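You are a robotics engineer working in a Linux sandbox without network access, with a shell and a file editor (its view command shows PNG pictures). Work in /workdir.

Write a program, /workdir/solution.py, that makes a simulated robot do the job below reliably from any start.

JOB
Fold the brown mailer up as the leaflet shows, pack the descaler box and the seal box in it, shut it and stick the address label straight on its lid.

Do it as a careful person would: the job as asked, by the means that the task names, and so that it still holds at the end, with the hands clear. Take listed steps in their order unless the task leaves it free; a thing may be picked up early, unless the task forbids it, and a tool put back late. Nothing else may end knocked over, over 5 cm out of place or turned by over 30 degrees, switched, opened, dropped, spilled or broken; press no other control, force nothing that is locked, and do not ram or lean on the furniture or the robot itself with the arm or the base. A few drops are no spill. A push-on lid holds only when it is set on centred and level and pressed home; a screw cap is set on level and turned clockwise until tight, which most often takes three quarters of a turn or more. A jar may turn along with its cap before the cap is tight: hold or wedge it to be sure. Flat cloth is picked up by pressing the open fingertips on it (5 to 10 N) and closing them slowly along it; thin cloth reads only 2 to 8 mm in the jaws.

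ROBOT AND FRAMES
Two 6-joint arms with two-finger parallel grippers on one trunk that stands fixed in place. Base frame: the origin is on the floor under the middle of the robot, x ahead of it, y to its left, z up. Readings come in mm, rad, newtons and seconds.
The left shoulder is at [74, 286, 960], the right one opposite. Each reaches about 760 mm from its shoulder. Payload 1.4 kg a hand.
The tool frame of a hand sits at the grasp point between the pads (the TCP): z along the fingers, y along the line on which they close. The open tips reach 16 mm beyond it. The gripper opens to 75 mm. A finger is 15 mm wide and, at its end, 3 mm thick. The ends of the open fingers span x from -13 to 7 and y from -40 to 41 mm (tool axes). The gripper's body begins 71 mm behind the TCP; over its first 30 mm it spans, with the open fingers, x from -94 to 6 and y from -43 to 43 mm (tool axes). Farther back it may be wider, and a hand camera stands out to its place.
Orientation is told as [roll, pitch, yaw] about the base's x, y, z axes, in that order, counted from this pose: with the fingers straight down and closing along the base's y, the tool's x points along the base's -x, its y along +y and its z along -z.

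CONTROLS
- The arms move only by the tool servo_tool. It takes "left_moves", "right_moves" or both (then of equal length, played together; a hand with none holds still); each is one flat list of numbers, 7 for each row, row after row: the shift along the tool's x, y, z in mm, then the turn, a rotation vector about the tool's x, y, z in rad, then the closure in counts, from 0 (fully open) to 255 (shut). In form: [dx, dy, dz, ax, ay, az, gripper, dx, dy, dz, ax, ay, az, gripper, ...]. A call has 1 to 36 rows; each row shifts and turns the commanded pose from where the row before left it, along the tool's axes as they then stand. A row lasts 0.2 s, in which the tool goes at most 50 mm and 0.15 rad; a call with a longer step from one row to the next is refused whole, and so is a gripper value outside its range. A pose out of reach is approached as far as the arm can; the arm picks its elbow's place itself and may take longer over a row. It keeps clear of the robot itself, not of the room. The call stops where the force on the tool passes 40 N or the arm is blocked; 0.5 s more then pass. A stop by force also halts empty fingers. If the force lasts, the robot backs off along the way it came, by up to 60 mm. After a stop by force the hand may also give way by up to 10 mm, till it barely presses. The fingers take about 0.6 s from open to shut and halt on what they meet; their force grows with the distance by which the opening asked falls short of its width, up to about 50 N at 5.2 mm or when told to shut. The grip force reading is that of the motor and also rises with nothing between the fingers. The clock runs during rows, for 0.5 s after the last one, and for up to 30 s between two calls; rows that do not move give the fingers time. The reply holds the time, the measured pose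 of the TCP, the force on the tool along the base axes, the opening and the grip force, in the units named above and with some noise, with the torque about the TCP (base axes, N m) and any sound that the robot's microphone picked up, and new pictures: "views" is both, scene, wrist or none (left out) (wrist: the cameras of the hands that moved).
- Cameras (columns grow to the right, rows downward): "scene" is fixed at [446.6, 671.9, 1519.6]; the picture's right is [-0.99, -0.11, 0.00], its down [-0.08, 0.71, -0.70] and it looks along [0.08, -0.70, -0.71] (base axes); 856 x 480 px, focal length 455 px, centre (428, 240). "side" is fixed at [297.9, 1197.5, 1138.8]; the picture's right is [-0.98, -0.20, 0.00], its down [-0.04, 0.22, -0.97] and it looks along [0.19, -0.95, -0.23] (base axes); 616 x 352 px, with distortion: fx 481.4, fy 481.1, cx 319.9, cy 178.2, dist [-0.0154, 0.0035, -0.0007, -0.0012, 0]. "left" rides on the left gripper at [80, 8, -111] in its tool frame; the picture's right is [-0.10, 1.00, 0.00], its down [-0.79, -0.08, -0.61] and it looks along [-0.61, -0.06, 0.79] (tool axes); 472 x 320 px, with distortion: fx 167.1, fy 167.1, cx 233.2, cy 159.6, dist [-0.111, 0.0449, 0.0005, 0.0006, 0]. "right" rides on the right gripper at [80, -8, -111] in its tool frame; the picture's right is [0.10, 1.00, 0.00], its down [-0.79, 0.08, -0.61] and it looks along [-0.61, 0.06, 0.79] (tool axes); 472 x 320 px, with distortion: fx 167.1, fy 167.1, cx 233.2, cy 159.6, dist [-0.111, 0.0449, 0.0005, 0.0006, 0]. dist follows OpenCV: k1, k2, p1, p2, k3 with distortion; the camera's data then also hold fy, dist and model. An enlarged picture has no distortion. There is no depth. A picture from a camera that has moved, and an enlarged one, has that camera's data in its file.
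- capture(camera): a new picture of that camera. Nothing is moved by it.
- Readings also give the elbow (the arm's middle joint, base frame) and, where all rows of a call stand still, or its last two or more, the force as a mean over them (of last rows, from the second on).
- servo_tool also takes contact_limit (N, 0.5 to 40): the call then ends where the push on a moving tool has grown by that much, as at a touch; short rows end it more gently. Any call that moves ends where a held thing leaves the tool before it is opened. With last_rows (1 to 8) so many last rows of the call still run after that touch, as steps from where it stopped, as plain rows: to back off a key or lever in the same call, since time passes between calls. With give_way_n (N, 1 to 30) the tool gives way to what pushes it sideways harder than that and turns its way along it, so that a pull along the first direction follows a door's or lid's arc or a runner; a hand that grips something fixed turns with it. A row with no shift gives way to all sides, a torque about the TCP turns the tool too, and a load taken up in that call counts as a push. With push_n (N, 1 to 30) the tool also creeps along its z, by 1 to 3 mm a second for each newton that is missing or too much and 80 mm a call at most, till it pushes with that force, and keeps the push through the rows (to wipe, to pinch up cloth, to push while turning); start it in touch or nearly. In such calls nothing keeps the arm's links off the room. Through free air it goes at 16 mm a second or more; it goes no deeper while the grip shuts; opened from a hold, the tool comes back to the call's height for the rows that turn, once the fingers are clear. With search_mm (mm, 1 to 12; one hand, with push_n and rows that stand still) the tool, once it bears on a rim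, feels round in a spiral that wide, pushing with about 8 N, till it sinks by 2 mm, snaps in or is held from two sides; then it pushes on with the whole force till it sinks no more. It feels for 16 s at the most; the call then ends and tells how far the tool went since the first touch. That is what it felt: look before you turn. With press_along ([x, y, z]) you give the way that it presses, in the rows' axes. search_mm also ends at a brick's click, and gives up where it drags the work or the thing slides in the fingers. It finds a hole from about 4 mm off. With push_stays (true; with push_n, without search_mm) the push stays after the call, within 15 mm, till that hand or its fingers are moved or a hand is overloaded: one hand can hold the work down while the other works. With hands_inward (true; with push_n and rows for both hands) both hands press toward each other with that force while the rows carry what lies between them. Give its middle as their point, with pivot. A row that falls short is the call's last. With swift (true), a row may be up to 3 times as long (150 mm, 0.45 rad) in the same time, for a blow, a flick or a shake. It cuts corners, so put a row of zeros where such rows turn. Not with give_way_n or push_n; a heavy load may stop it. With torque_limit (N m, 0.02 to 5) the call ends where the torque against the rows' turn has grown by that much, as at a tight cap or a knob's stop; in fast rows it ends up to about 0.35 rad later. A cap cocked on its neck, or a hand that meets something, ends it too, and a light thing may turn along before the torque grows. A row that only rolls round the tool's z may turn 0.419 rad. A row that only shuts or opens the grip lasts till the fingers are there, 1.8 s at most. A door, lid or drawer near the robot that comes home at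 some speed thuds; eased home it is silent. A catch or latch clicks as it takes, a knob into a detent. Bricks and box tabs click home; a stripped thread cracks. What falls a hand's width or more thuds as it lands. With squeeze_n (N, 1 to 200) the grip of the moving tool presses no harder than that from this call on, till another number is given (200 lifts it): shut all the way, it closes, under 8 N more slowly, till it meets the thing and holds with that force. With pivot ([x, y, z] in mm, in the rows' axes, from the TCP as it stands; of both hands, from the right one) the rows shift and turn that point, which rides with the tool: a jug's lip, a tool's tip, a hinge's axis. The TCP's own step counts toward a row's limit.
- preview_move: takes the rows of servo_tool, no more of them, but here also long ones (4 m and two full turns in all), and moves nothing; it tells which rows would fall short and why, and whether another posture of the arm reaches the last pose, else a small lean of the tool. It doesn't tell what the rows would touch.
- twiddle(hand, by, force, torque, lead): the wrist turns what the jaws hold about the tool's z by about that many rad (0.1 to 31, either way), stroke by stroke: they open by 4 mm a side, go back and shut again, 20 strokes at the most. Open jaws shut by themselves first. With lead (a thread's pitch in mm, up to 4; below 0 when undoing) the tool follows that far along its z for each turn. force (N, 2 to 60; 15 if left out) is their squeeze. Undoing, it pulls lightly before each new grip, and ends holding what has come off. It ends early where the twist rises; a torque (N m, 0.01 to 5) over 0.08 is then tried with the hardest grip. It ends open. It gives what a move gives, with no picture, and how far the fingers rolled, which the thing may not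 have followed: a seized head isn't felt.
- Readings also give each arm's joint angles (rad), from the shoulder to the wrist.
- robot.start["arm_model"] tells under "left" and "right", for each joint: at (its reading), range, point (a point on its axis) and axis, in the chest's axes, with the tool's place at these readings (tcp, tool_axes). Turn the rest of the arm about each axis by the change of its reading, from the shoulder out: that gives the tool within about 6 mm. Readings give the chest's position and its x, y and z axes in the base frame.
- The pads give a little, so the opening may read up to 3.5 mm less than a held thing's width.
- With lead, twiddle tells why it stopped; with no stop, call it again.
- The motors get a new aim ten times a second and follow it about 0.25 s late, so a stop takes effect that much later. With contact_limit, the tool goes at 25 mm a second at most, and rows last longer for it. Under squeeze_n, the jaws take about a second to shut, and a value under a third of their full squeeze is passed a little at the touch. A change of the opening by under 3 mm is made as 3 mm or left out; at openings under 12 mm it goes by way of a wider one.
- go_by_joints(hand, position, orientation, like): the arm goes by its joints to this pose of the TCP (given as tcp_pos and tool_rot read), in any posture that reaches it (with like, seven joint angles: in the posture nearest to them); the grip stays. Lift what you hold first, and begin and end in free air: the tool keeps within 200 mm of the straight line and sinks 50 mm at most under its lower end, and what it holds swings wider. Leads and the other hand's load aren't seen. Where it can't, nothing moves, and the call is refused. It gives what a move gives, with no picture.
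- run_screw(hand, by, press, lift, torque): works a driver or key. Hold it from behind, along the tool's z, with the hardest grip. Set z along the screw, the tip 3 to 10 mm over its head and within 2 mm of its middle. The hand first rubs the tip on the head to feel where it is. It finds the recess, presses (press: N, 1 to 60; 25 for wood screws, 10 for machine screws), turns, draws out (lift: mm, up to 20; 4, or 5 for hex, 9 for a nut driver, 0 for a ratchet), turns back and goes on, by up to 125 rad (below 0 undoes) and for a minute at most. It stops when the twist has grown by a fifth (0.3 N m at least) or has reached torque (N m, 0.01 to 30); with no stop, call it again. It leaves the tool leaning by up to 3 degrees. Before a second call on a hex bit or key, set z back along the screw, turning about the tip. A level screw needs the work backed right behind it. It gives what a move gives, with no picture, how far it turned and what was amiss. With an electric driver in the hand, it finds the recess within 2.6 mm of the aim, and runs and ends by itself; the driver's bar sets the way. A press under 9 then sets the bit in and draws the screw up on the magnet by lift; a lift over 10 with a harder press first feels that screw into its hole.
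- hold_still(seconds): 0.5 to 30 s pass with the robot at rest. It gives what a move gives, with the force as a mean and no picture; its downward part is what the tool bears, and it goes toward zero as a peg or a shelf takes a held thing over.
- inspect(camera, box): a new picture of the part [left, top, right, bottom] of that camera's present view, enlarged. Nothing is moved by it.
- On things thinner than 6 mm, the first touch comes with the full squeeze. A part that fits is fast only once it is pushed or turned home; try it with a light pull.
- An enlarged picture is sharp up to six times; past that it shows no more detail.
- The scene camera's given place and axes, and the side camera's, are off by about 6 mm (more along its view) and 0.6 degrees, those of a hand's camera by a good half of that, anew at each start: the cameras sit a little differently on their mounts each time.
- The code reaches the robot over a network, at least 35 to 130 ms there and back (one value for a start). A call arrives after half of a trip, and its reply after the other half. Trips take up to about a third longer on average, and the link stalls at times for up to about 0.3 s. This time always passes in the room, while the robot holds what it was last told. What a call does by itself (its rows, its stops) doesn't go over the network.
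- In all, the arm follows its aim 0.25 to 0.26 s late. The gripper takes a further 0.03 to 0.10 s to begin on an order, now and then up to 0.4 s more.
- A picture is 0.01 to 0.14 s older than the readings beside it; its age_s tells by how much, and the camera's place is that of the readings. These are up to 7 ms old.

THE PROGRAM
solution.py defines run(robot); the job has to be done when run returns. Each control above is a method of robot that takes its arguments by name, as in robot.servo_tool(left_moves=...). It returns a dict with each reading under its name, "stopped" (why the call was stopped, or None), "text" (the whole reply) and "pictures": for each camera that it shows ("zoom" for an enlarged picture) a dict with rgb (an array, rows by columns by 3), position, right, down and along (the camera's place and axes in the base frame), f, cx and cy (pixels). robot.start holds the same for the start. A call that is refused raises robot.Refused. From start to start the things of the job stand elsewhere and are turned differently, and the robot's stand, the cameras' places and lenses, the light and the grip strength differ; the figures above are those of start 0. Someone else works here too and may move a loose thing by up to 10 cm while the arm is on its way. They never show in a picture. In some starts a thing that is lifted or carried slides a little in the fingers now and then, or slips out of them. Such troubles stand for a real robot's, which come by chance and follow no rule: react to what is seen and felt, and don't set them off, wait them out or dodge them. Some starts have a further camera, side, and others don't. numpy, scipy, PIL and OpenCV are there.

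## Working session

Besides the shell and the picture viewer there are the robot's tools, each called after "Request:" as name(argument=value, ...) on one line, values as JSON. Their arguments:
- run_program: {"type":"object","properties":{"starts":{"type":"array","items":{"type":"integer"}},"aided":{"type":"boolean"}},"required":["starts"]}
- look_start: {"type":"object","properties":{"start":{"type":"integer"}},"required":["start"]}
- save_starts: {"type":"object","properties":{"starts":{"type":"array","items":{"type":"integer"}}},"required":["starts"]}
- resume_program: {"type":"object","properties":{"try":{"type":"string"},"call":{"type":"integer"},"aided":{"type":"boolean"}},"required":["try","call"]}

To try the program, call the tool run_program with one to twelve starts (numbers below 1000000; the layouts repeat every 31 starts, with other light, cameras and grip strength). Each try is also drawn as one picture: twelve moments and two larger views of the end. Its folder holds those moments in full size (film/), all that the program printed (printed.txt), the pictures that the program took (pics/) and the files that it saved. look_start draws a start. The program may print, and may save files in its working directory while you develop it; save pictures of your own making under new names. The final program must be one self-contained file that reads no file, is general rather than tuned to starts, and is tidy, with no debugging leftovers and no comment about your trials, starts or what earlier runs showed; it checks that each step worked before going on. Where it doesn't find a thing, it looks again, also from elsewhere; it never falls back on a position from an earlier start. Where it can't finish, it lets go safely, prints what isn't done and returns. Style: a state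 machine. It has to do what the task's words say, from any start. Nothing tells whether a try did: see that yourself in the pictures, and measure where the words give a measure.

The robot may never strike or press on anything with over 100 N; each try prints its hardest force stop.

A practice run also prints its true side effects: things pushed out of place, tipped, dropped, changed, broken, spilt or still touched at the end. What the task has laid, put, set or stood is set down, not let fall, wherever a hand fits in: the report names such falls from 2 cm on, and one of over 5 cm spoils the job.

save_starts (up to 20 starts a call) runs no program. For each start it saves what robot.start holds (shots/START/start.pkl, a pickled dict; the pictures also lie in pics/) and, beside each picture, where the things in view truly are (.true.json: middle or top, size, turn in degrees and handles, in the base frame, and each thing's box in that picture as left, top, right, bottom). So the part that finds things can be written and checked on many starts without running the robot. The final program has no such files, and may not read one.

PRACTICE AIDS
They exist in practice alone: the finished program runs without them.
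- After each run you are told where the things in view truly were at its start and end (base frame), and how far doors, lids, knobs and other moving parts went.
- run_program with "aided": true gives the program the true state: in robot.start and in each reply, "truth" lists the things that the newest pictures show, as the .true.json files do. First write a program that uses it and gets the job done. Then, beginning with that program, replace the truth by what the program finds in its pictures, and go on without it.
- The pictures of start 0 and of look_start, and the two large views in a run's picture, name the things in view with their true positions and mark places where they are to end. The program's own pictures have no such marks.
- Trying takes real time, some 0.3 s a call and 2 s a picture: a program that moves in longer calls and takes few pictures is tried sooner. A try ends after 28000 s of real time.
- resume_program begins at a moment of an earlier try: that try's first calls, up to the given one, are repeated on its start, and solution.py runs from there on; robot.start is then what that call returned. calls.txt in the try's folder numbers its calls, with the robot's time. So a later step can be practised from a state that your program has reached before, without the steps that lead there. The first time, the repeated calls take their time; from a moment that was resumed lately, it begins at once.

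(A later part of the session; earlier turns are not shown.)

Request:
run_program(starts=[72,80,64,81,84,85], aided=true)

```text
start 72: the program ran to its end; ended at 1600 s after 980 calls; force stops 0; side effects: none; picture: runs/115_start72/film.png
truly, at the start (base frame, mm): brown mailer middle [416.0, 331.0, 741.0], turned -117.0 degrees; descaler box middle [459.0, -102.0, 762.0], turned -83.0 degrees; brown mailer inside top [420.0, 329.0, 743.0], turned -117.0 degrees; seal box middle [544.0, -91.0, 761.0], turned -83.0 degrees; address label middle [641.0, -78.0, 827.0], turned -83.0 degrees; brown mailer right front ear middle [280.0, 263.0, 741.0], turned to -0.0 degrees (shut 90.0, open 0.0); brown mailer right outer wall middle [358.0, 215.0, 741.0], turned to 0.0 degrees (shut 90.0, open 0.0); brown mailer right wall top middle [342.0, 184.0, 741.0], turned to 0.0 degrees (shut 90.0, open 0.0); brown mailer right inner wall middle [327.0, 153.0, 741.0], turned to 0.0 degrees (shut 90.0, open 0.0); brown mailer front wall middle [334.0, 373.0, 741.0], turned to 0.0 degrees (shut 90.0, open 0.0); brown mailer right back ear middle [443.0, 181.0, 741.0], turned to 0.0 degrees (shut 90.0, open 0.0); brown mailer back wall middle [500.0, 289.0, 741.0], turned to -0.0 degrees (shut 90.0, open 0.0); brown mailer right lid wing middle [532.0, 149.0, 741.0], turned to 0.0 degrees (shut 90.0, open 0.0); brown mailer left front ear middle [390.0, 482.0, 741.0], turned to -0.0 degrees (shut 90.0, open 0.0); brown mailer left outer wall middle [475.0, 447.0, 741.0], turned to 0.0 degrees (shut 90.0, open 0.0); brown mailer lid middle [581.0, 248.0, 741.0], turned to 0.0 degrees (shut 90.0, open 0.0)
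truly, at the end (base frame, mm): brown mailer middle [347.0, 203.0, 741.0], turned -84.0 degrees; descaler box middle [355.0, 236.0, 753.0], turned -174.0 degrees; brown mailer inside top [351.0, 203.0, 743.0], turned -84.0 degrees; seal box middle [370.0, 171.0, 752.0], turned -175.0 degrees; address label middle [352.0, 188.0, 804.0], turned -84.0 degrees; brown mailer left wall top middle [337.0, 297.0, 805.0], turned to 80.9 degrees (shut 90.0, open 0.0); brown mailer left front ear middle [303.0, 294.0, 772.0], turned to 89.5 degrees (shut 90.0, open 0.0); brown mailer left outer wall middle [337.0, 301.0, 773.0], turned to 89.6 degrees (shut 90.0, open 0.0); brown mailer left inner wall middle [338.0, 294.0, 775.0], turned to 98.3 degrees (shut 90.0, open 0.0); brown mailer left lid wing middle [339.0, 288.0, 779.0], turned to 93.3 degrees (shut 90.0, open 0.0); brown mailer left back ear middle [371.0, 301.0, 771.0], turned to 89.6 degrees (shut 90.0, open 0.0); brown mailer lid middle [347.0, 203.0, 802.0], turned to 91.1 degrees (shut 90.0, open 0.0); brown mailer front wall middle [285.0, 196.0, 773.0], turned to 89.3 degrees (shut 90.0, open 0.0); brown mailer tuck flap middle [288.0, 197.0, 772.0], turned to 88.5 degrees (shut 90.0, open 0.0); brown mailer back wall middle [407.0, 209.0, 773.0], turned to 91.1 degrees (shut 90.0, open 0.0)
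truly, parts that move: brown mailer right front ear turns from 90 (shut) to 0 (open) degrees: -0 at the start, -3.5 to 153.4 on the way, 89.6 at the end; brown mailer right outer wall turns from 90 (shut) to 0 (open) degrees: 0 at the start, 0 to 90.5 on the way, 89.7 at the end; brown mailer right wall top turns from 90 (shut) to 0 (open) degrees: 0 at the start, 0 to 87 on the way, 79 at the end; brown mailer right inner wall turns from 90 (shut) to 0 (open) degrees: 0 at the start, 0 to 108.3 on the way, 100.2 at the end; brown mailer front wall turns from 90 (shut) to 0 (open) degrees: 0 at the start, 0 to 136.6 on the way, 89.3 at the end; brown mailer right back ear turns from 90 (shut) to 0 (open) degrees: 0 at the start, -78.8 to 148.5 on the way, 89.6 at the end; brown mailer back wall turns from 90 (shut) to 0 (open) degrees: -0 at the start, -0 to 162.7 on the way, 91.1 at the end; brown mailer right lid wing turns from 90 (shut) to 0 (open) degrees: 0 at the start, 0 to 172 on the way, 91.6 at the end
reached
checking

start 80: the program ran to its end; ended at 1508 s after 923 calls; force stops 0; side effects: none; picture: runs/115_start80/film.png
truly, at the start (base frame, mm): brown mailer middle [415.0, 218.0, 741.0], turned -47.0 degrees; descaler box middle [577.0, -299.0, 762.0], turned 67.0 degrees; brown mailer inside top [418.0, 221.0, 743.0], turned -47.0 degrees; seal box middle [499.0, -266.0, 761.0], turned 67.0 degrees; address label middle [408.0, -229.0, 827.0], turned 67.0 degrees; brown mailer front wall middle [347.0, 154.0, 741.0], turned to 0.0 degrees (shut 90.0, open 0.0); brown mailer left front ear middle [264.0, 244.0, 741.0], turned to -0.0 degrees (shut 90.0, open 0.0); brown mailer right front ear middle [432.0, 66.0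, 741.0], turned to -0.0 degrees (shut 90.0, open 0.0); label feeder middle [373.0, -214.0, 789.0], turned 67.0 degrees; brown mailer left outer wall middle [326.0, 313.0, 741.0], turned to 0.0 degrees (shut 90.0, open 0.0); brown mailer left wall top middle [302.0, 338.0, 741.0], turned to 0.0 degrees (shut 90.0, open 0.0); brown mailer right outer wall middle [504.0, 124.0, 741.0], turned to 0.0 degrees (shut 90.0, open 0.0); brown mailer left inner wall middle [278.0, 363.0, 741.0], turned to 0.0 degrees (shut 90.0, open 0.0); brown mailer right wall top middle [528.0, 98.0, 741.0], turned to 0.0 degrees (shut 90.0, open 0.0); service pack board middle [471.0, -255.0, 746.0], turned 67.0 degrees; brown mailer back wall middle [483.0, 282.0, 741.0], turned to -0.0 degrees (shut 90.0, open 0.0)
truly, at the end (base frame, mm): brown mailer middle [346.0, 205.0, 741.0], turned -84.0 degrees; descaler box middle [354.0, 239.0, 753.0], turned 7.0 degrees; brown mailer inside top [350.0, 205.0, 743.0], turned -84.0 degrees; seal box middle [371.0, 176.0, 752.0], turned 7.0 degrees; address label middle [352.0, 190.0, 804.0], turned 96.0 degrees; label feeder middle [373.0, -214.0, 789.0], turned 67.0 degrees; service pack board middle [471.0, -255.0, 746.0], turned 67.0 degrees
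truly, parts that move: brown mailer front wall turns from 90 (shut) to 0 (open) degrees: 0 at the start, 0 to 136.6 on the way, 89.4 at the end; brown mailer left front ear turns from 90 (shut) to 0 (open) degrees: -0 at the start, -3.1 to 150.9 on the way, 89.5 at the end; brown mailer right front ear turns from 90 (shut) to 0 (open) degrees: -0 at the start, -3.1 to 153.8 on the way, 89.5 at the end; brown mailer left outer wall turns from 90 (shut) to 0 (open) degrees: 0 at the start, -1.3 to 90.4 on the way, 89.6 at the end; brown mailer left wall top turns from 90 (shut) to 0 (open) degrees: 0 at the start, -0.2 to 99.3 on the way, 82.5 at the end; brown mailer right outer wall turns from 90 (shut) to 0 (open) degrees: 0 at the start, -0.1 to 90.4 on the way, 89.6 at the end; brown mailer left inner wall turns from 90 (shut) to 0 (open) degrees: 0 at the start, 0 to 110.4 on the way, 96.8 at the end; brown mailer right wall top turns from 90 (shut) to 0 (open) degrees: 0 at the start, -0.2 to 99.2 on the way, 86 at the end
reached
checking

start 64: the program ran to its end; ended at 1678 s after 1033 calls; force stops 1, the hardest at 40 N; side effects: none; picture: runs/115_start64/film.png
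truly, at the start (base frame, mm): brown mailer middle [388.0, 267.0, 741.0], turned -88.0 degrees; descaler box middle [382.0, -234.0, 762.0], turned -39.0 degrees; brown mailer inside top [392.0, 267.0, 743.0], turned -88.0 degrees; seal box middle [436.0, -168.0, 761.0], turned -39.0 degrees; address label middle [498.0, -93.0, 827.0], turned -39.0 degrees; brown mailer front wall middle [295.0, 263.0, 741.0], turned to 0.0 degrees (shut 90.0, open 0.0); brown mailer right front ear middle [301.0, 141.0, 741.0], turned to -0.0 degrees (shut 90.0, open 0.0); brown mailer right outer wall middle [393.0, 137.0, 741.0], turned to 0.0 degrees (shut 90.0, open 0.0); brown mailer right wall top middle [394.0, 102.0, 741.0], turned to 0.0 degrees (shut 90.0, open 0.0); brown mailer back wall middle [481.0, 270.0, 741.0], turned to -0.0 degrees (shut 90.0, open 0.0); brown mailer left front ear middle [291.0, 385.0, 741.0], turned to -0.0 degrees (shut 90.0, open 0.0); brown mailer right inner wall middle [396.0, 68.0, 741.0], turned to 0.0 degrees (shut 90.0, open 0.0); brown mailer right back ear middle [484.0, 148.0, 741.0], turned to 0.0 degrees (shut 90.0, open 0.0); brown mailer left outer wall middle [382.0, 396.0, 741.0], turned to 0.0 degrees (shut 90.0, open 0.0); brown mailer left wall top middle [381.0, 431.0, 741.0], turned to 0.0 degrees (shut 90.0, open 0.0); brown mailer left back ear middle [474.0, 393.0, 741.0], turned to 0.0 degrees (shut 90.0, open 0.0)
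truly, at the end (base frame, mm): brown mailer middle [358.0, 189.0, 741.0], turned -84.0 degrees; descaler box middle [366.0, 220.0, 753.0], turned 6.0 degrees; brown mailer inside top [362.0, 189.0, 743.0], turned -84.0 degrees; seal box middle [384.0, 157.0, 752.0], turned 6.0 degrees; address label middle [358.0, 174.0, 804.0], turned 94.0 degrees
truly, parts that move: brown mailer front wall turns from 90 (shut) to 0 (open) degrees: 0 at the start, 0 to 136.9 on the way, 89.4 at the end; brown mailer right front ear turns from 90 (shut) to 0 (open) degrees: -0 at the start, -4.1 to 152.1 on the way, 89.5 at the end; brown mailer right outer wall turns from 90 (shut) to 0 (open) degrees: 0 at the start, -0.2 to 90.4 on the way, 89.6 at the end; brown mailer right wall top turns from 90 (shut) to 0 (open) degrees: 0 at the start, -0.1 to 99.2 on the way, 86 at the end; brown mailer back wall turns from 90 (shut) to 0 (open) degrees: -0 at the start, -0 to 162.9 on the way, 91 at the end; brown mailer left front ear turns from 90 (shut) to 0 (open) degrees: -0 at the start, -4.1 to 149.3 on the way, 89.5 at the end; brown mailer right inner wall turns from 90 (shut) to 0 (open) degrees: 0 at the start, -3.1 to 107.8 on the way, 93.3 at the end; brown mailer right back ear turns from 90 (shut) to 0 (open) degrees: 0 at the start, -78.8 to 150.8 on the way, 89.6 at the end
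reached
checking
#256 raising_front: the left hand closed on nothing
#306 raising_front: the front wall was not lifted

start 81: the program ran to its end; ended at 1442 s after 868 calls; force stops 0; side effects: none; picture: runs/115_start81/film.png
truly, at the start (base frame, mm): brown mailer middle [483.0, 238.0, 741.0], turned -68.0 degrees; descaler box middle [620.0, -222.0, 762.0], turned 57.0 degrees; brown mailer inside top [486.0, 239.0, 743.0], turned -68.0 degrees; seal box middle [549.0, -176.0, 761.0], turned 57.0 degrees; address label middle [466.0, -123.0, 827.0], turned 57.0 degrees; brown mailer front wall middle [397.0, 203.0, 741.0], turned to 0.0 degrees (shut 90.0, open 0.0); brown mailer right front ear middle [443.0, 90.0, 741.0], turned to -0.0 degrees (shut 90.0, open 0.0); brown mailer left front ear middle [352.0, 317.0, 741.0], turned to -0.0 degrees (shut 90.0, open 0.0); label feeder middle [434.0, -102.0, 789.0], turned 57.0 degrees; brown mailer right outer wall middle [531.0, 117.0, 741.0], turned to 0.0 degrees (shut 90.0, open 0.0); brown mailer right wall top middle [544.0, 85.0, 741.0], turned to 0.0 degrees (shut 90.0, open 0.0); brown mailer right inner wall middle [557.0, 53.0, 741.0], turned to 0.0 degrees (shut 90.0, open 0.0); brown mailer left outer wall middle [434.0, 358.0, 741.0], turned to 0.0 degrees (shut 90.0, open 0.0); brown mailer left wall top middle [421.0, 391.0, 741.0], turned to 0.0 degrees (shut 90.0, open 0.0); brown mailer back wall middle [569.0, 273.0, 741.0], turned to -0.0 degrees (shut 90.0, open 0.0); brown mailer right back ear middle [614.0, 159.0, 741.0], turned to 0.0 degrees (shut 90.0, open 0.0)
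truly, at the end (base frame, mm): brown mailer middle [366.0, 199.0, 741.0], turned -85.0 degrees; descaler box middle [375.0, 230.0, 753.0], turned 7.0 degrees; brown mailer inside top [370.0, 199.0, 743.0], turned -85.0 degrees; seal box middle [390.0, 166.0, 752.0], turned 5.0 degrees; address label middle [365.0, 189.0, 804.0], turned 95.0 degrees
truly, parts that move: brown mailer front wall turns from 90 (shut) to 0 (open) degrees: 0 at the start, 0 to 136 on the way, 89.4 at the end; brown mailer right front ear turns from 90 (shut) to 0 (open) degrees: -0 at the start, -2.5 to 150.7 on the way, 89.5 at the end; brown mailer left front ear turns from 90 (shut) to 0 (open) degrees: -0 at the start, -2.5 to 151.8 on the way, 89.5 at the end; brown mailer right outer wall turns from 90 (shut) to 0 (open) degrees: 0 at the start, 0 to 90.4 on the way, 89.6 at the end; brown mailer right wall top turns from 90 (shut) to 0 (open) degrees: 0 at the start, 0 to 99.1 on the way, 82.8 at the end; brown mailer right inner wall turns from 90 (shut) to 0 (open) degrees: 0 at the start, 0 to 110.2 on the way, 96.5 at the end; brown mailer left outer wall turns from 90 (shut) to 0 (open) degrees: 0 at the start, 0 to 90.4 on the way, 89.6 at the end; brown mailer left wall top turns from 90 (shut) to 0 (open) degrees: 0 at the start, 0 to 99.3 on the way, 81.2 at the end
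reached
checking

start 84: the program ran to its end; ended at 1595 s after 952 calls; force stops 0; side effects: none; picture: runs/115_start84/film.png
truly, at the start (base frame, mm): brown mailer middle [452.0, 324.0, 741.0], turned -124.0 degrees; descaler box middle [552.0, -88.0, 762.0], turned 176.0 degrees; brown mailer inside top [455.0, 322.0, 743.0], turned -124.0 degrees; seal box middle [547.0, -173.0, 761.0], turned 176.0 degrees; address label middle [541.0, -270.0, 827.0], turned 176.0 degrees; brown mailer right front ear middle [308.0, 273.0, 741.0], turned to -0.0 degrees (shut 90.0, open 0.0); brown mailer right wall top middle [360.0, 187.0, 741.0], turned to 0.0 degrees (shut 90.0, open 0.0); brown mailer right outer wall middle [380.0, 216.0, 741.0], turned to 0.0 degrees (shut 90.0, open 0.0); brown mailer right inner wall middle [341.0, 158.0, 741.0], turned to 0.0 degrees (shut 90.0, open 0.0); brown mailer right back ear middle [460.0, 171.0, 741.0], turned to 0.0 degrees (shut 90.0, open 0.0); brown mailer front wall middle [375.0, 375.0, 741.0], turned to 0.0 degrees (shut 90.0, open 0.0); brown mailer back wall middle [529.0, 272.0, 741.0], turned to -0.0 degrees (shut 90.0, open 0.0); brown mailer right lid wing middle [545.0, 129.0, 741.0], turned to 0.0 degrees (shut 90.0, open 0.0); label feeder middle [539.0, -308.0, 789.0], turned 176.0 degrees; brown mailer left front ear middle [444.0, 476.0, 741.0], turned to -0.0 degrees (shut 90.0, open 0.0); brown mailer lid middle [605.0, 221.0, 741.0], turned to 0.0 degrees (shut 90.0, open 0.0)
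truly, at the end (base frame, mm): brown mailer middle [360.0, 198.0, 741.0], turned -86.0 degrees; descaler box middle [367.0, 231.0, 753.0], turned -175.0 degrees; brown mailer inside top [364.0, 198.0, 743.0], turned -86.0 degrees; seal box middle [384.0, 172.0, 752.0], turned -176.0 degrees; address label middle [361.0, 183.0, 804.0], turned -87.0 degrees; brown mailer left wall top middle [353.0, 292.0, 805.0], turned to 81.0 degrees (shut 90.0, open 0.0); brown mailer left front ear middle [319.0, 290.0, 772.0], turned to 89.5 degrees (shut 90.0, open 0.0); brown mailer left outer wall middle [353.0, 296.0, 773.0], turned to 89.6 degrees (shut 90.0, open 0.0); brown mailer left inner wall middle [354.0, 289.0, 775.0], turned to 98.2 degrees (shut 90.0, open 0.0); brown mailer left lid wing middle [354.0, 281.0, 779.0], turned to 98.4 degrees (shut 90.0, open 0.0); brown mailer left back ear middle [387.0, 295.0, 771.0], turned to 89.6 degrees (shut 90.0, open 0.0); brown mailer lid middle [360.0, 198.0, 802.0], turned to 91.1 degrees (shut 90.0, open 0.0); brown mailer front wall middle [298.0, 193.0, 773.0], turned to 89.2 degrees (shut 90.0, open 0.0); brown mailer tuck flap middle [301.0, 193.0, 772.0], turned to 88.5 degrees (shut 90.0, open 0.0); brown mailer back wall middle [421.0, 202.0, 773.0], turned to 91.1 degrees (shut 90.0, open 0.0)
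truly, parts that move: brown mailer right front ear turns from 90 (shut) to 0 (open) degrees: -0 at the start, -2.7 to 157.7 on the way, 89.5 at the end; brown mailer right wall top turns from 90 (shut) to 0 (open) degrees: 0 at the start, 0 to 99.1 on the way, 82.9 at the end; brown mailer right outer wall turns from 90 (shut) to 0 (open) degrees: 0 at the start, 0 to 90.4 on the way, 89.6 at the end; brown mailer right inner wall turns from 90 (shut) to 0 (open) degrees: 0 at the start, -0.5 to 110.6 on the way, 96.4 at the end; brown mailer right back ear turns from 90 (shut) to 0 (open) degrees: 0 at the start, -78.8 to 152.2 on the way, 89.6 at the end; brown mailer front wall turns from 90 (shut) to 0 (open) degrees: 0 at the start, 0 to 136.3 on the way, 89.2 at the end; brown mailer back wall turns from 90 (shut) to 0 (open) degrees: -0 at the start, -0 to 163 on the way, 91.1 at the end; brown mailer right lid wing turns from 90 (shut) to 0 (open) degrees: 0 at the start, -1.2 to 172 on the way, 93.4 at the end
reached
checking
#220 raising_front: the front wall was not lifted

start 85: the program ran to its end; ended at 1419 s after 882 calls; force stops 0; side effects: none; picture: runs/115_start85/film.png
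truly, at the start (base frame, mm): brown mailer middle [410.0, 26.0, 741.0], turned -87.0 degrees; descaler box middle [571.0, -425.0, 762.0], turned -18.0 degrees; brown mailer inside top [414.0, 27.0, 743.0], turned -87.0 degrees; seal box middle [598.0, -344.0, 761.0], turned -18.0 degrees; address label middle [628.0, -251.0, 827.0], turned -18.0 degrees; brown mailer front wall middle [317.0, 22.0, 741.0], turned to 0.0 degrees (shut 90.0, open 0.0); brown mailer right front ear middle [325.0, -101.0, 741.0], turned to -0.0 degrees (shut 90.0, open 0.0); brown mailer left front ear middle [312.0, 144.0, 741.0], turned to -0.0 degrees (shut 90.0, open 0.0); brown mailer right outer wall middle [417.0, -103.0, 741.0], turned to 0.0 degrees (shut 90.0, open 0.0); brown mailer right wall top middle [419.0, -138.0, 741.0], turned to 0.0 degrees (shut 90.0, open 0.0); brown mailer left outer wall middle [403.0, 156.0, 741.0], turned to 0.0 degrees (shut 90.0, open 0.0); brown mailer right inner wall middle [420.0, -173.0, 741.0], turned to 0.0 degrees (shut 90.0, open 0.0); brown mailer left wall top middle [401.0, 191.0, 741.0], turned to 0.0 degrees (shut 90.0, open 0.0); brown mailer back wall middle [503.0, 31.0, 741.0], turned to -0.0 degrees (shut 90.0, open 0.0); brown mailer right back ear middle [508.0, -91.0, 741.0], turned to 0.0 degrees (shut 90.0, open 0.0); brown mailer left inner wall middle [400.0, 225.0, 741.0], turned to 0.0 degrees (shut 90.0, open 0.0)
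truly, at the end (base frame, mm): brown mailer middle [370.0, 198.0, 741.0], turned -85.0 degrees; descaler box middle [379.0, 231.0, 753.0], turned 6.0 degrees; brown mailer inside top [374.0, 198.0, 743.0], turned -85.0 degrees; seal box middle [394.0, 168.0, 752.0], turned 5.0 degrees; address label middle [369.0, 184.0, 804.0], turned 93.0 degrees
truly, parts that move: brown mailer front wall turns from 90 (shut) to 0 (open) degrees: 0 at the start, 0 to 137.1 on the way, 89.4 at the end; brown mailer right front ear turns from 90 (shut) to 0 (open) degrees: -0 at the start, -4.2 to 156.4 on the way, 89.5 at the end; brown mailer left front ear turns from 90 (shut) to 0 (open) degrees: -0 at the start, -4.2 to 147.6 on the way, 89.5 at the end; brown mailer right outer wall turns from 90 (shut) to 0 (open) degrees: 0 at the start, 0 to 90.4 on the way, 89.6 at the end; brown mailer right wall top turns from 90 (shut) to 0 (open) degrees: 0 at the start, 0 to 98.8 on the way, 80.7 at the end; brown mailer left outer wall turns from 90 (shut) to 0 (open) degrees: 0 at the start, -3 to 90.4 on the way, 89.6 at the end; brown mailer right inner wall turns from 90 (shut) to 0 (open) degrees: 0 at the start, -0.4 to 110.7 on the way, 98.6 at the end; brown mailer left wall top turns from 90 (shut) to 0 (open) degrees: 0 at the start, 0 to 99.4 on the way, 83.9 at the end
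reached
checking
```

```bash
cd /workdir && ls && for s in 64 84; do echo == $s; grep -E 'MARK|TROUBLE' runs/115_start$s/log.txt; done; wc -l src/*.py
```

```text
build.py
driver.py
ed.py
fit.py
layouts.json
lg.py
mock.py
mont.py
off.py
old
pics
plot.py
rect.py
res.sh
runs
scan.py
seenstat.py
shots
solution.py
src
start0
state_a.pkl
state_b.pkl
t3.py
t_vis.py
tips.py
truepose.json
== 64
#0 MARK fetching t0 | 388,267,741 y-88 
#3 MARK calibrating t5 | 388,267,741 y-88 
#73 MARK placing t130 | 388,267,741 y-88 
#94 MARK placing t177 | 371,250,742 y-48 
#116 MARK placing t210 | 354,256,742 y7 
#130 MARK placing t233 | 398,234,741 y9 
#130 MARK raising_back t233 | 398,234,741 y9 
#181 MARK raising_back t314 | 398,213,741 y8 B=100 lbe=-45 rbe=-45 TF=-1
#181 MARK raising_front t314 | 398,213,741 y8 B=100 lbe=-45 rbe=-45 TF=-1
#252 MARK raising_front t416 | 403,374,741 y-1 B=101 lbe?-45 lfe=1 LID=5 rbe=-36 TF=1
#256 TROUBLE the left hand closed on nothing ['96, in raising_front', '138, in wedge_front_wall']
#274 MARK raising_front t469 | 402,374,741 y-1 B=93 lbe=-36 lfe?1 LID=2 rbe?-36
#306 TROUBLE the front wall was not lifted []
#324 MARK raising_front t562 | 401,379,741 y10 B=80 lbe=-30 lfe?1 LID=2 rbe?-30
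#381 MARK raising_front t646 | 401,309,741 y9 B=85 F=72 lbe=-30 lfe=-1 LID=4 rbe=-30 rfe=-1
#382 MARK folding_right_ears t654 | 401,309,741 y9 B=85 F=72 lbe=-30 lfe?-1 LID=4 rbe=-30 rfe=-1
#423 MARK raising_right_side t715 | 384,280,742 y-86 B=80 F=90 lbe?-30 lfe=-1 LID?4 rbe=82 rfe=81
#465 MARK raising_right_side t766 | 391,240,742 y-78 B=85 F=90 lbe?-30 lfe=-1 LID?4 rbe=82 rfe=86 RI=4 RO=42 RT=14
#465 MARK rolling_right_side t766 | 391,240,742 y-78 B=85 F=90 lbe?-30 lfe=-1 LID?4 rbe=82 rfe=86 RI=4 RO=42 RT=14
#523 MARK folding_left_ears t835 | 392,244,742 y-78 B=88 F=90 lbe?-31 lfe=-1 LID=7 rbe=89 rfe=89 RI=95 rw=-1 RO=89 RT=83
#567 MARK raising_left_side t897 | 402,217,742 y-84 B?88 F=90 lbe?82 lfe=75 LID?7 rbe=89 rfe=89 RI=95 rw=-1 RO=90 RT=84
#596 MARK raising_left_side t931 | 404,216,743 y-85 t1 B=88 F=86 lbe?85 lfe?84 LI=9 LO?52 LT=5 LID?7 rbe=89 rfe=89 RI=94 rw=-1 RO=89 RT=86
#596 MARK rolling_left_side t931 | 404,216,743 y-85 t1 B=88 F=86 lbe?85 lfe?84 LI=9 LO?52 LT=5 LID?7 rbe=89 rfe=89 RI=94 rw=-1 RO=89 RT=86
#637 MARK placing_for_packing t982 | 406,213,742 y-84 B?88 F?89 lbe=89 lfe=89 LI=96 LO=89 LT=82 LID?7 rbe=89 rfe=89 RI=94 rw?-1 RO=89 RT=86
#657 MARK surveying t1021 | 427,166,741 y-55 B?89 F?89 lbe?89 lfe?89 LI?96 LO?89 LT?82 LID?7 rbe?89 rfe?89 RI?93 rw?-1 RO?89 RT?86
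#669 MARK packing t1039 | 427,166,741 y-55 B?89 F=89 lbe?89 lfe?89 LI?96 LO?89 LT?82 LID=7 rbe=89 rfe=89 RI=93 rw=-1 RO=89 RT=86
#700 MARK packing t1081 | 433,172,741 y-56 B?89 F=89 lbe=89 lfe=89 LI=96 LO=89 LT=82 LID=6 rbe?89 rfe=89 RI?93 rw?-1 RO?89 RT=86
#705 MARK packing t1088 | 433,172,741 y-56 B?89 F=89 lbe=89 lfe=89 LI=96 LO=89 LT=82 LID=6 rbe?89 rfe=89 RI?93 rw?-1 RO?89 RT=86
#736 MARK packing t1137 | 439,175,741 y-54 B?89 F=89 lbe?89 lfe=89 LI?96 LO?89 LT=82 LID=6 rbe=89 rfe=89 RI=93 rw=-1 RO=89 RT=86
#741 MARK packing t1144 | 439,175,741 y-54 B=89 F=89 lbe?89 lfe?89 LI?96 LO?89 LT=82 LID=6 rbe=89 rfe=89 RI=93 rw=-1 RO=89 RT=86
#741 MARK placing_for_wings t1144 | 439,175,741 y-54 B=89 F=89 lbe?89 lfe?89 LI?96 LO?89 LT=82 LID=6 rbe=89 rfe=89 RI=93 rw=-1 RO=89 RT=86
#754 MARK folding_left_wing t1176 | 410,219,743 y-57 t1 B=89 F=89 lbe=89 lfe=89 LI=97 LO=89 LT=83 LID=6 rbe?89 rfe=89 RI=93 rw?-1 RO?89 RT?86
#797 MARK folding_left_wing t1238 | 410,219,741 y-57 B=89 F=89 lbe?89 lfe?89 LI?96 lw=91 LO?89 LT=82 LID=3 rbe=89 rfe=89 RI=94 rw=-1 RO=89 RT=86
#797 MARK folding_right_wing t1238 | 410,219,741 y-57 B=89 F=89 lbe?89 lfe?89 LI?96 lw=91 LO?89 LT=82 LID=3 rbe=89 rfe=89 RI=94 rw=-1 RO=89 RT=86
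#855 MARK folding_right_wing t1322 | 398,161,742 y-89 B=89 F=89 lbe=89 lfe=89 LI=96 lw=91 LO=89 LT=82 LID?2 rbe?89 rfe=89 RI?93 rw=91 RO?89 RT=86
#855 MARK folding_flap t1322 | 398,161,742 y-89 B=89 F=89 lbe=89 lfe=89 LI=96 lw=91 LO=89 LT=82 LID?2 rbe?89 rfe=89 RI?93 rw=91 RO?89 RT=86
#881 MARK folding_flap t1356 | 378,152,742 y-89 B=89 F=89 lbe=89 lfe=89 LI=96 lw=91 LO=89 LT=82 LID=-4 rbe?89 rfe?89 RI?93 rw=91 RO?89 RT?86 TF=52
#881 MARK placing_for_lid t1356 | 378,152,742 y-89 B=89 F=89 lbe=89 lfe=89 LI=96 lw=91 LO=89 LT=82 LID=-4 rbe?89 rfe?89 RI?93 rw=91 RO?89 RT?86 TF=52
#891 MARK shutting t1374 | 378,197,741 y-85 B=89 F=89 lbe=89 lfe=89 LI=96 lw=91 LO=89 LT=82 LID=-3 rbe?89 rfe?89 RI?93 rw?91 RO?89 RT=86 TF=52
#901 MARK shutting t1396 | 374,194,741 y-84 B?91 F?89 lbe?89 lfe?89 LI?96 lw?91 LO?89 LT?82 LID?18 rbe?89 rfe?89 RI?93 rw?91 RO?89 RT?86 TF?52
#911 MARK shutting t1416 | 363,191,741 y-83 B?91 F?89 lbe?89 lfe?89 LI?96 lw?91 LO?89 LT?82 LID?20 rbe?89 rfe?89 RI?93 rw?91 RO?89 RT?86 TF?52
#936 MARK shutting t1468 | 359,189,741 y-84 B?91 F?89 lbe?89 lfe?89 LI?96 lw?91 LO?89 LT?82 LID?91 rbe?89 rfe?89 RI?93 rw?91 RO?89 RT?86 TF?88
#936 MARK pressing_lid t1468 | 359,189,741 y-84 B?91 F?89 lbe?89 lfe?89 LI?96 lw?91 LO?89 LT?82 LID?91 rbe?89 rfe?89 RI?93 rw?91 RO?89 RT?86 TF?88
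#943 MARK peeling_label t1481 | 359,189,741 y-84 B?91 F?89 lbe?89 lfe?89 LI?96 lw?91 LO?89 LT?82 LID?91 rbe?89 rfe?89 RI?93 rw?91 RO?89 RT?86 TF?88
#960 MARK sticking_label t1516 | 359,189,741 y-84 B=91 F=89 lbe?89 lfe?89 LI?96 lw?91 LO?89 LT=82 LID=91 rbe=89 rfe=89 RI=93 rw=91 RO=89 RT=86 TF=88
#990 MARK pressing_label t1570 | 358,189,741 y-84 B?91 F?89 lbe?89 lfe?89 LI?96 lw?91 LO?89 LT?82 LID?91 rbe?89 rfe?89 RI?93 rw?91 RO?89 RT?86 TF?88
#1028 MARK checking t1663 | 358,189,741 y-84 B=91 F=89 lbe?89 lfe?89 LI?96 lw=91 LO?89 LT=82 LID=91 rbe=89 rfe?89 RI=93 rw=91 RO=89 RT=86 TF=88
== 84
#0 MARK fetching t0 | 452,324,741 y-124 
#15 MARK fetching t24 | 392,297,741 y-121 
#17 MARK calibrating t27 | 392,297,741 y-121 
#87 MARK placing t154 | 392,297,741 y-121 
#108 MARK placing t205 | 369,280,742 y-50 
#123 MARK placing t233 | 357,288,742 y9 
#135 MARK placing t255 | 400,248,741 y10 
#135 MARK raising_back t255 | 400,248,741 y10 
#191 MARK raising_back t345 | 402,235,741 y11 B=100 lbe=-45 LID=-1 rbe=-45 TF=-1
#191 MARK raising_front t345 | 402,235,741 y11 B=100 lbe=-45 LID=-1 rbe=-45 TF=-1
#220 TROUBLE the front wall was not lifted []
#238 MARK raising_front t439 | 398,337,741 y8 B=82 lbe=-35 lfe=1 LID=2 rbe=-35 TF=1
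#292 MARK raising_front t522 | 393,309,741 y5 B=89 F=71 lbe=-36 lfe=-1 rbe=-36 rfe=-1
#293 MARK folding_right_ears t529 | 393,309,741 y5 B=89 F=71 lbe=-36 lfe?-1 rbe=-36 rfe=-1
#337 MARK raising_right_side t593 | 381,293,742 y-85 B=81 F=89 lbe?-36 lfe=-1 rbe=82 rfe=81
#374 MARK raising_right_side t637 | 384,246,742 y-78 B=86 F=90 lbe?-36 lfe=-1 rbe=82 rfe=86 RI=7 RO=43 RT=8
#374 MARK rolling_right_side t637 | 384,246,742 y-78 B=86 F=90 lbe?-36 lfe=-1 rbe=82 rfe=86 RI=7 RO=43 RT=8
#426 MARK folding_left_ears t703 | 385,249,742 y-77 B=90 F=90 lbe?-37 lfe=-1 rbe=89 rfe=89 RI=97 RO=89 RT=81
#467 MARK raising_left_side t763 | 403,227,741 y-83 B?90 F=90 lbe?81 lfe=74 rbe=89 rfe=89 RI=98 RO=90 RT=81
#500 MARK raising_left_side t800 | 404,226,742 y-84 B=88 F=86 lbe?85 lfe?83 LI=2 LO?45 LT=19 rbe=89 rfe=89 RI=97 RO=90 RT=82
#500 MARK rolling_left_side t800 | 404,226,742 y-84 B=88 F=86 lbe?85 lfe?83 LI=2 LO?45 LT=19 rbe=89 rfe=89 RI=97 RO=90 RT=82
#535 MARK placing_for_packing t848 | 404,225,741 y-83 B?88 F?88 lbe=89 lfe=89 LI=98 LO=89 LT=80 rbe=89 rfe=89 RI=97 RO=90 RT=82
#554 MARK surveying t881 | 426,178,741 y-54 B=89 F=89 lbe=89 lfe=89 LI=98 LO=89 LT=80 rbe?89 rfe?89 RI?96 RO?89 RT?82
#566 MARK packing t916 | 426,178,741 y-54 B?89 F=89 lbe?89 lfe?89 LI?98 LO?89 LT=80 rbe=89 rfe=89 RI=96 RO=89 RT=82
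#595 MARK packing t972 | 430,181,741 y-55 B?89 F=89 lbe=89 lfe=89 LI=98 LO=89 LT=80 rbe?89 rfe=89 RI?96 RO?89 RT=82
#600 MARK packing t979 | 430,181,741 y-55 B=89 F=89 lbe=89 lfe=89 LI=98 LO=89 LT=80 rbe?89 rfe?89 RI?96 RO?89 RT=82
#629 MARK packing t1024 | 431,181,741 y-54 B?89 F=89 lbe?89 lfe=89 LI?98 LO?89 LT=80 rbe=89 rfe=89 RI=96 RO=89 RT=82
#634 MARK packing t1031 | 431,181,741 y-54 B=89 F=89 lbe?89 lfe?89 LI?98 LO?89 LT=80 rbe=89 rfe=89 RI=96 RO=89 RT=82
#634 MARK placing_for_wings t1031 | 431,181,741 y-54 B=89 F=89 lbe?89 lfe?89 LI?98 LO?89 LT=80 rbe=89 rfe=89 RI=96 RO=89 RT=82
#647 MARK folding_left_wing t1058 | 409,229,742 y-55 B=89 F=89 lbe=89 lfe=89 LI=99 LO=89 LT=81 rbe?89 rfe=89 RI=96 RO?89 RT?82
#689 MARK folding_left_wing t1120 | 410,228,741 y-56 B=89 F=89 lbe?89 lfe?89 LI?98 lw=92 LO?89 LT=81 rbe=89 rfe=89 RI=97 RO=90 RT=83
#709 MARK folding_left_wing t1140 | 410,228,741 y-56 B=89 F=89 lbe?89 lfe?89 LI?98 lw=96 LO?89 LT=81 LID=-1 rbe=89 rfe=89 RI=97 RO=90 RT=83
#730 MARK folding_left_wing t1163 | 410,228,741 y-56 B=89 F=89 lbe?89 lfe?89 LI?98 lw=98 LO?89 LT=81 LID=-2 rbe=89 rfe=89 RI=97 RO=90 RT=83
#730 MARK folding_right_wing t1163 | 410,228,741 y-56 B=89 F=89 lbe?89 lfe?89 LI?98 lw=98 LO?89 LT=81 LID=-2 rbe=89 rfe=89 RI=97 RO=90 RT=83
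#779 MARK folding_right_wing t1239 | 400,170,742 y-87 B=89 F=89 lbe=89 lfe=89 LI=98 lw=98 LO=89 LT=81 LID?-2 rbe?89 rfe=89 RI?96 rw=93 RO?89 RT=82
#779 MARK folding_flap t1239 | 400,170,742 y-87 B=89 F=89 lbe=89 lfe=89 LI=98 lw=98 LO=89 LT=81 LID?-2 rbe?89 rfe=89 RI?96 rw=93 RO?89 RT=82
#801 MARK folding_flap t1269 | 380,163,742 y-88 B=89 F=89 lbe=89 lfe=89 LI=98 lw=98 LO=89 LT=81 LID=-5 rbe?89 rfe?89 RI?96 rw=93 RO?89 RT?82 TF=51
#801 MARK placing_for_lid t1269 | 380,163,742 y-88 B=89 F=89 lbe=89 lfe=89 LI=98 lw=98 LO=89 LT=81 LID=-5 rbe?89 rfe?89 RI?96 rw=93 RO?89 RT?82 TF=51
#810 MARK shutting t1289 | 378,205,741 y-84 B=89 F=89 lbe=89 lfe=89 LI=98 lw=98 LO=89 LT=81 LID=-4 rbe?89 rfe?89 RI?96 rw?93 RO?89 RT=82 TF=51
#819 MARK shutting t1308 | 372,202,741 y-84 B=91 F=89 lbe=89 lfe=89 LI=98 lw=98 LO=89 LT=81 LID=15 rbe?89 rfe?89 RI?96 rw=93 RO?89 RT?82 TF=51
#828 MARK shutting t1324 | 364,199,741 y-84 B=91 F=89 lbe=89 lfe=89 LI=98 lw=98 LO=89 LT=81 LID=17 rbe?89 rfe?89 RI?96 rw=93 RO?89 RT?82 TF=51
#857 MARK shutting t1382 | 361,197,741 y-86 B=91 F=89 lbe=89 lfe=89 LI=98 lw=98 LO=89 LT=81 LID=91 rbe?89 rfe?89 RI?96 rw?93 RO?89 RT?82 TF=88
#857 MARK pressing_lid t1382 | 361,197,741 y-86 B=91 F=89 lbe=89 lfe=89 LI=98 lw=98 LO=89 LT=81 LID=91 rbe?89 rfe?89 RI?96 rw?93 RO?89 RT?82 TF=88
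#865 MARK peeling_label t1396 | 361,197,741 y-86 B=91 F=89 lbe=89 lfe=89 LI=98 lw=98 LO=89 LT=81 LID=91 rbe?89 rfe?89 RI?96 rw?93 RO?89 RT?82 TF=88
#883 MARK sticking_label t1441 | 361,197,741 y-86 B=91 F=89 lbe?89 lfe?89 LI?98 lw=98 LO?89 LT=81 LID=91 rbe?89 rfe=89 RI=96 rw=93 RO=89 RT=82 TF=88
#911 MARK pressing_label t1496 | 360,198,741 y-86 B=91 F=89 lbe=89 lfe=89 LI=98 lw=98 LO=89 LT=81 LID=91 rbe?89 rfe?89 RI?96 rw?93 RO?89 RT?82 TF=88
#947 MARK checking t1582 | 360,198,741 y-86 B=91 F=89 lbe?89 lfe?89 LI?98 lw=98 LO?89 LT=81 LID=91 rbe?89 rfe=89 RI=96 rw=93 RO=89 RT=82 TF=88
   354 src/arms.py
   268 src/cameras.py
    99 src/dev.py
   609 src/folding.py
    85 src/geometry.py
   267 src/job.py
    71 src/mailer.py
   401 src/packing.py
   270 src/seeing.py
   328 src/skills.py
  2752 total
```

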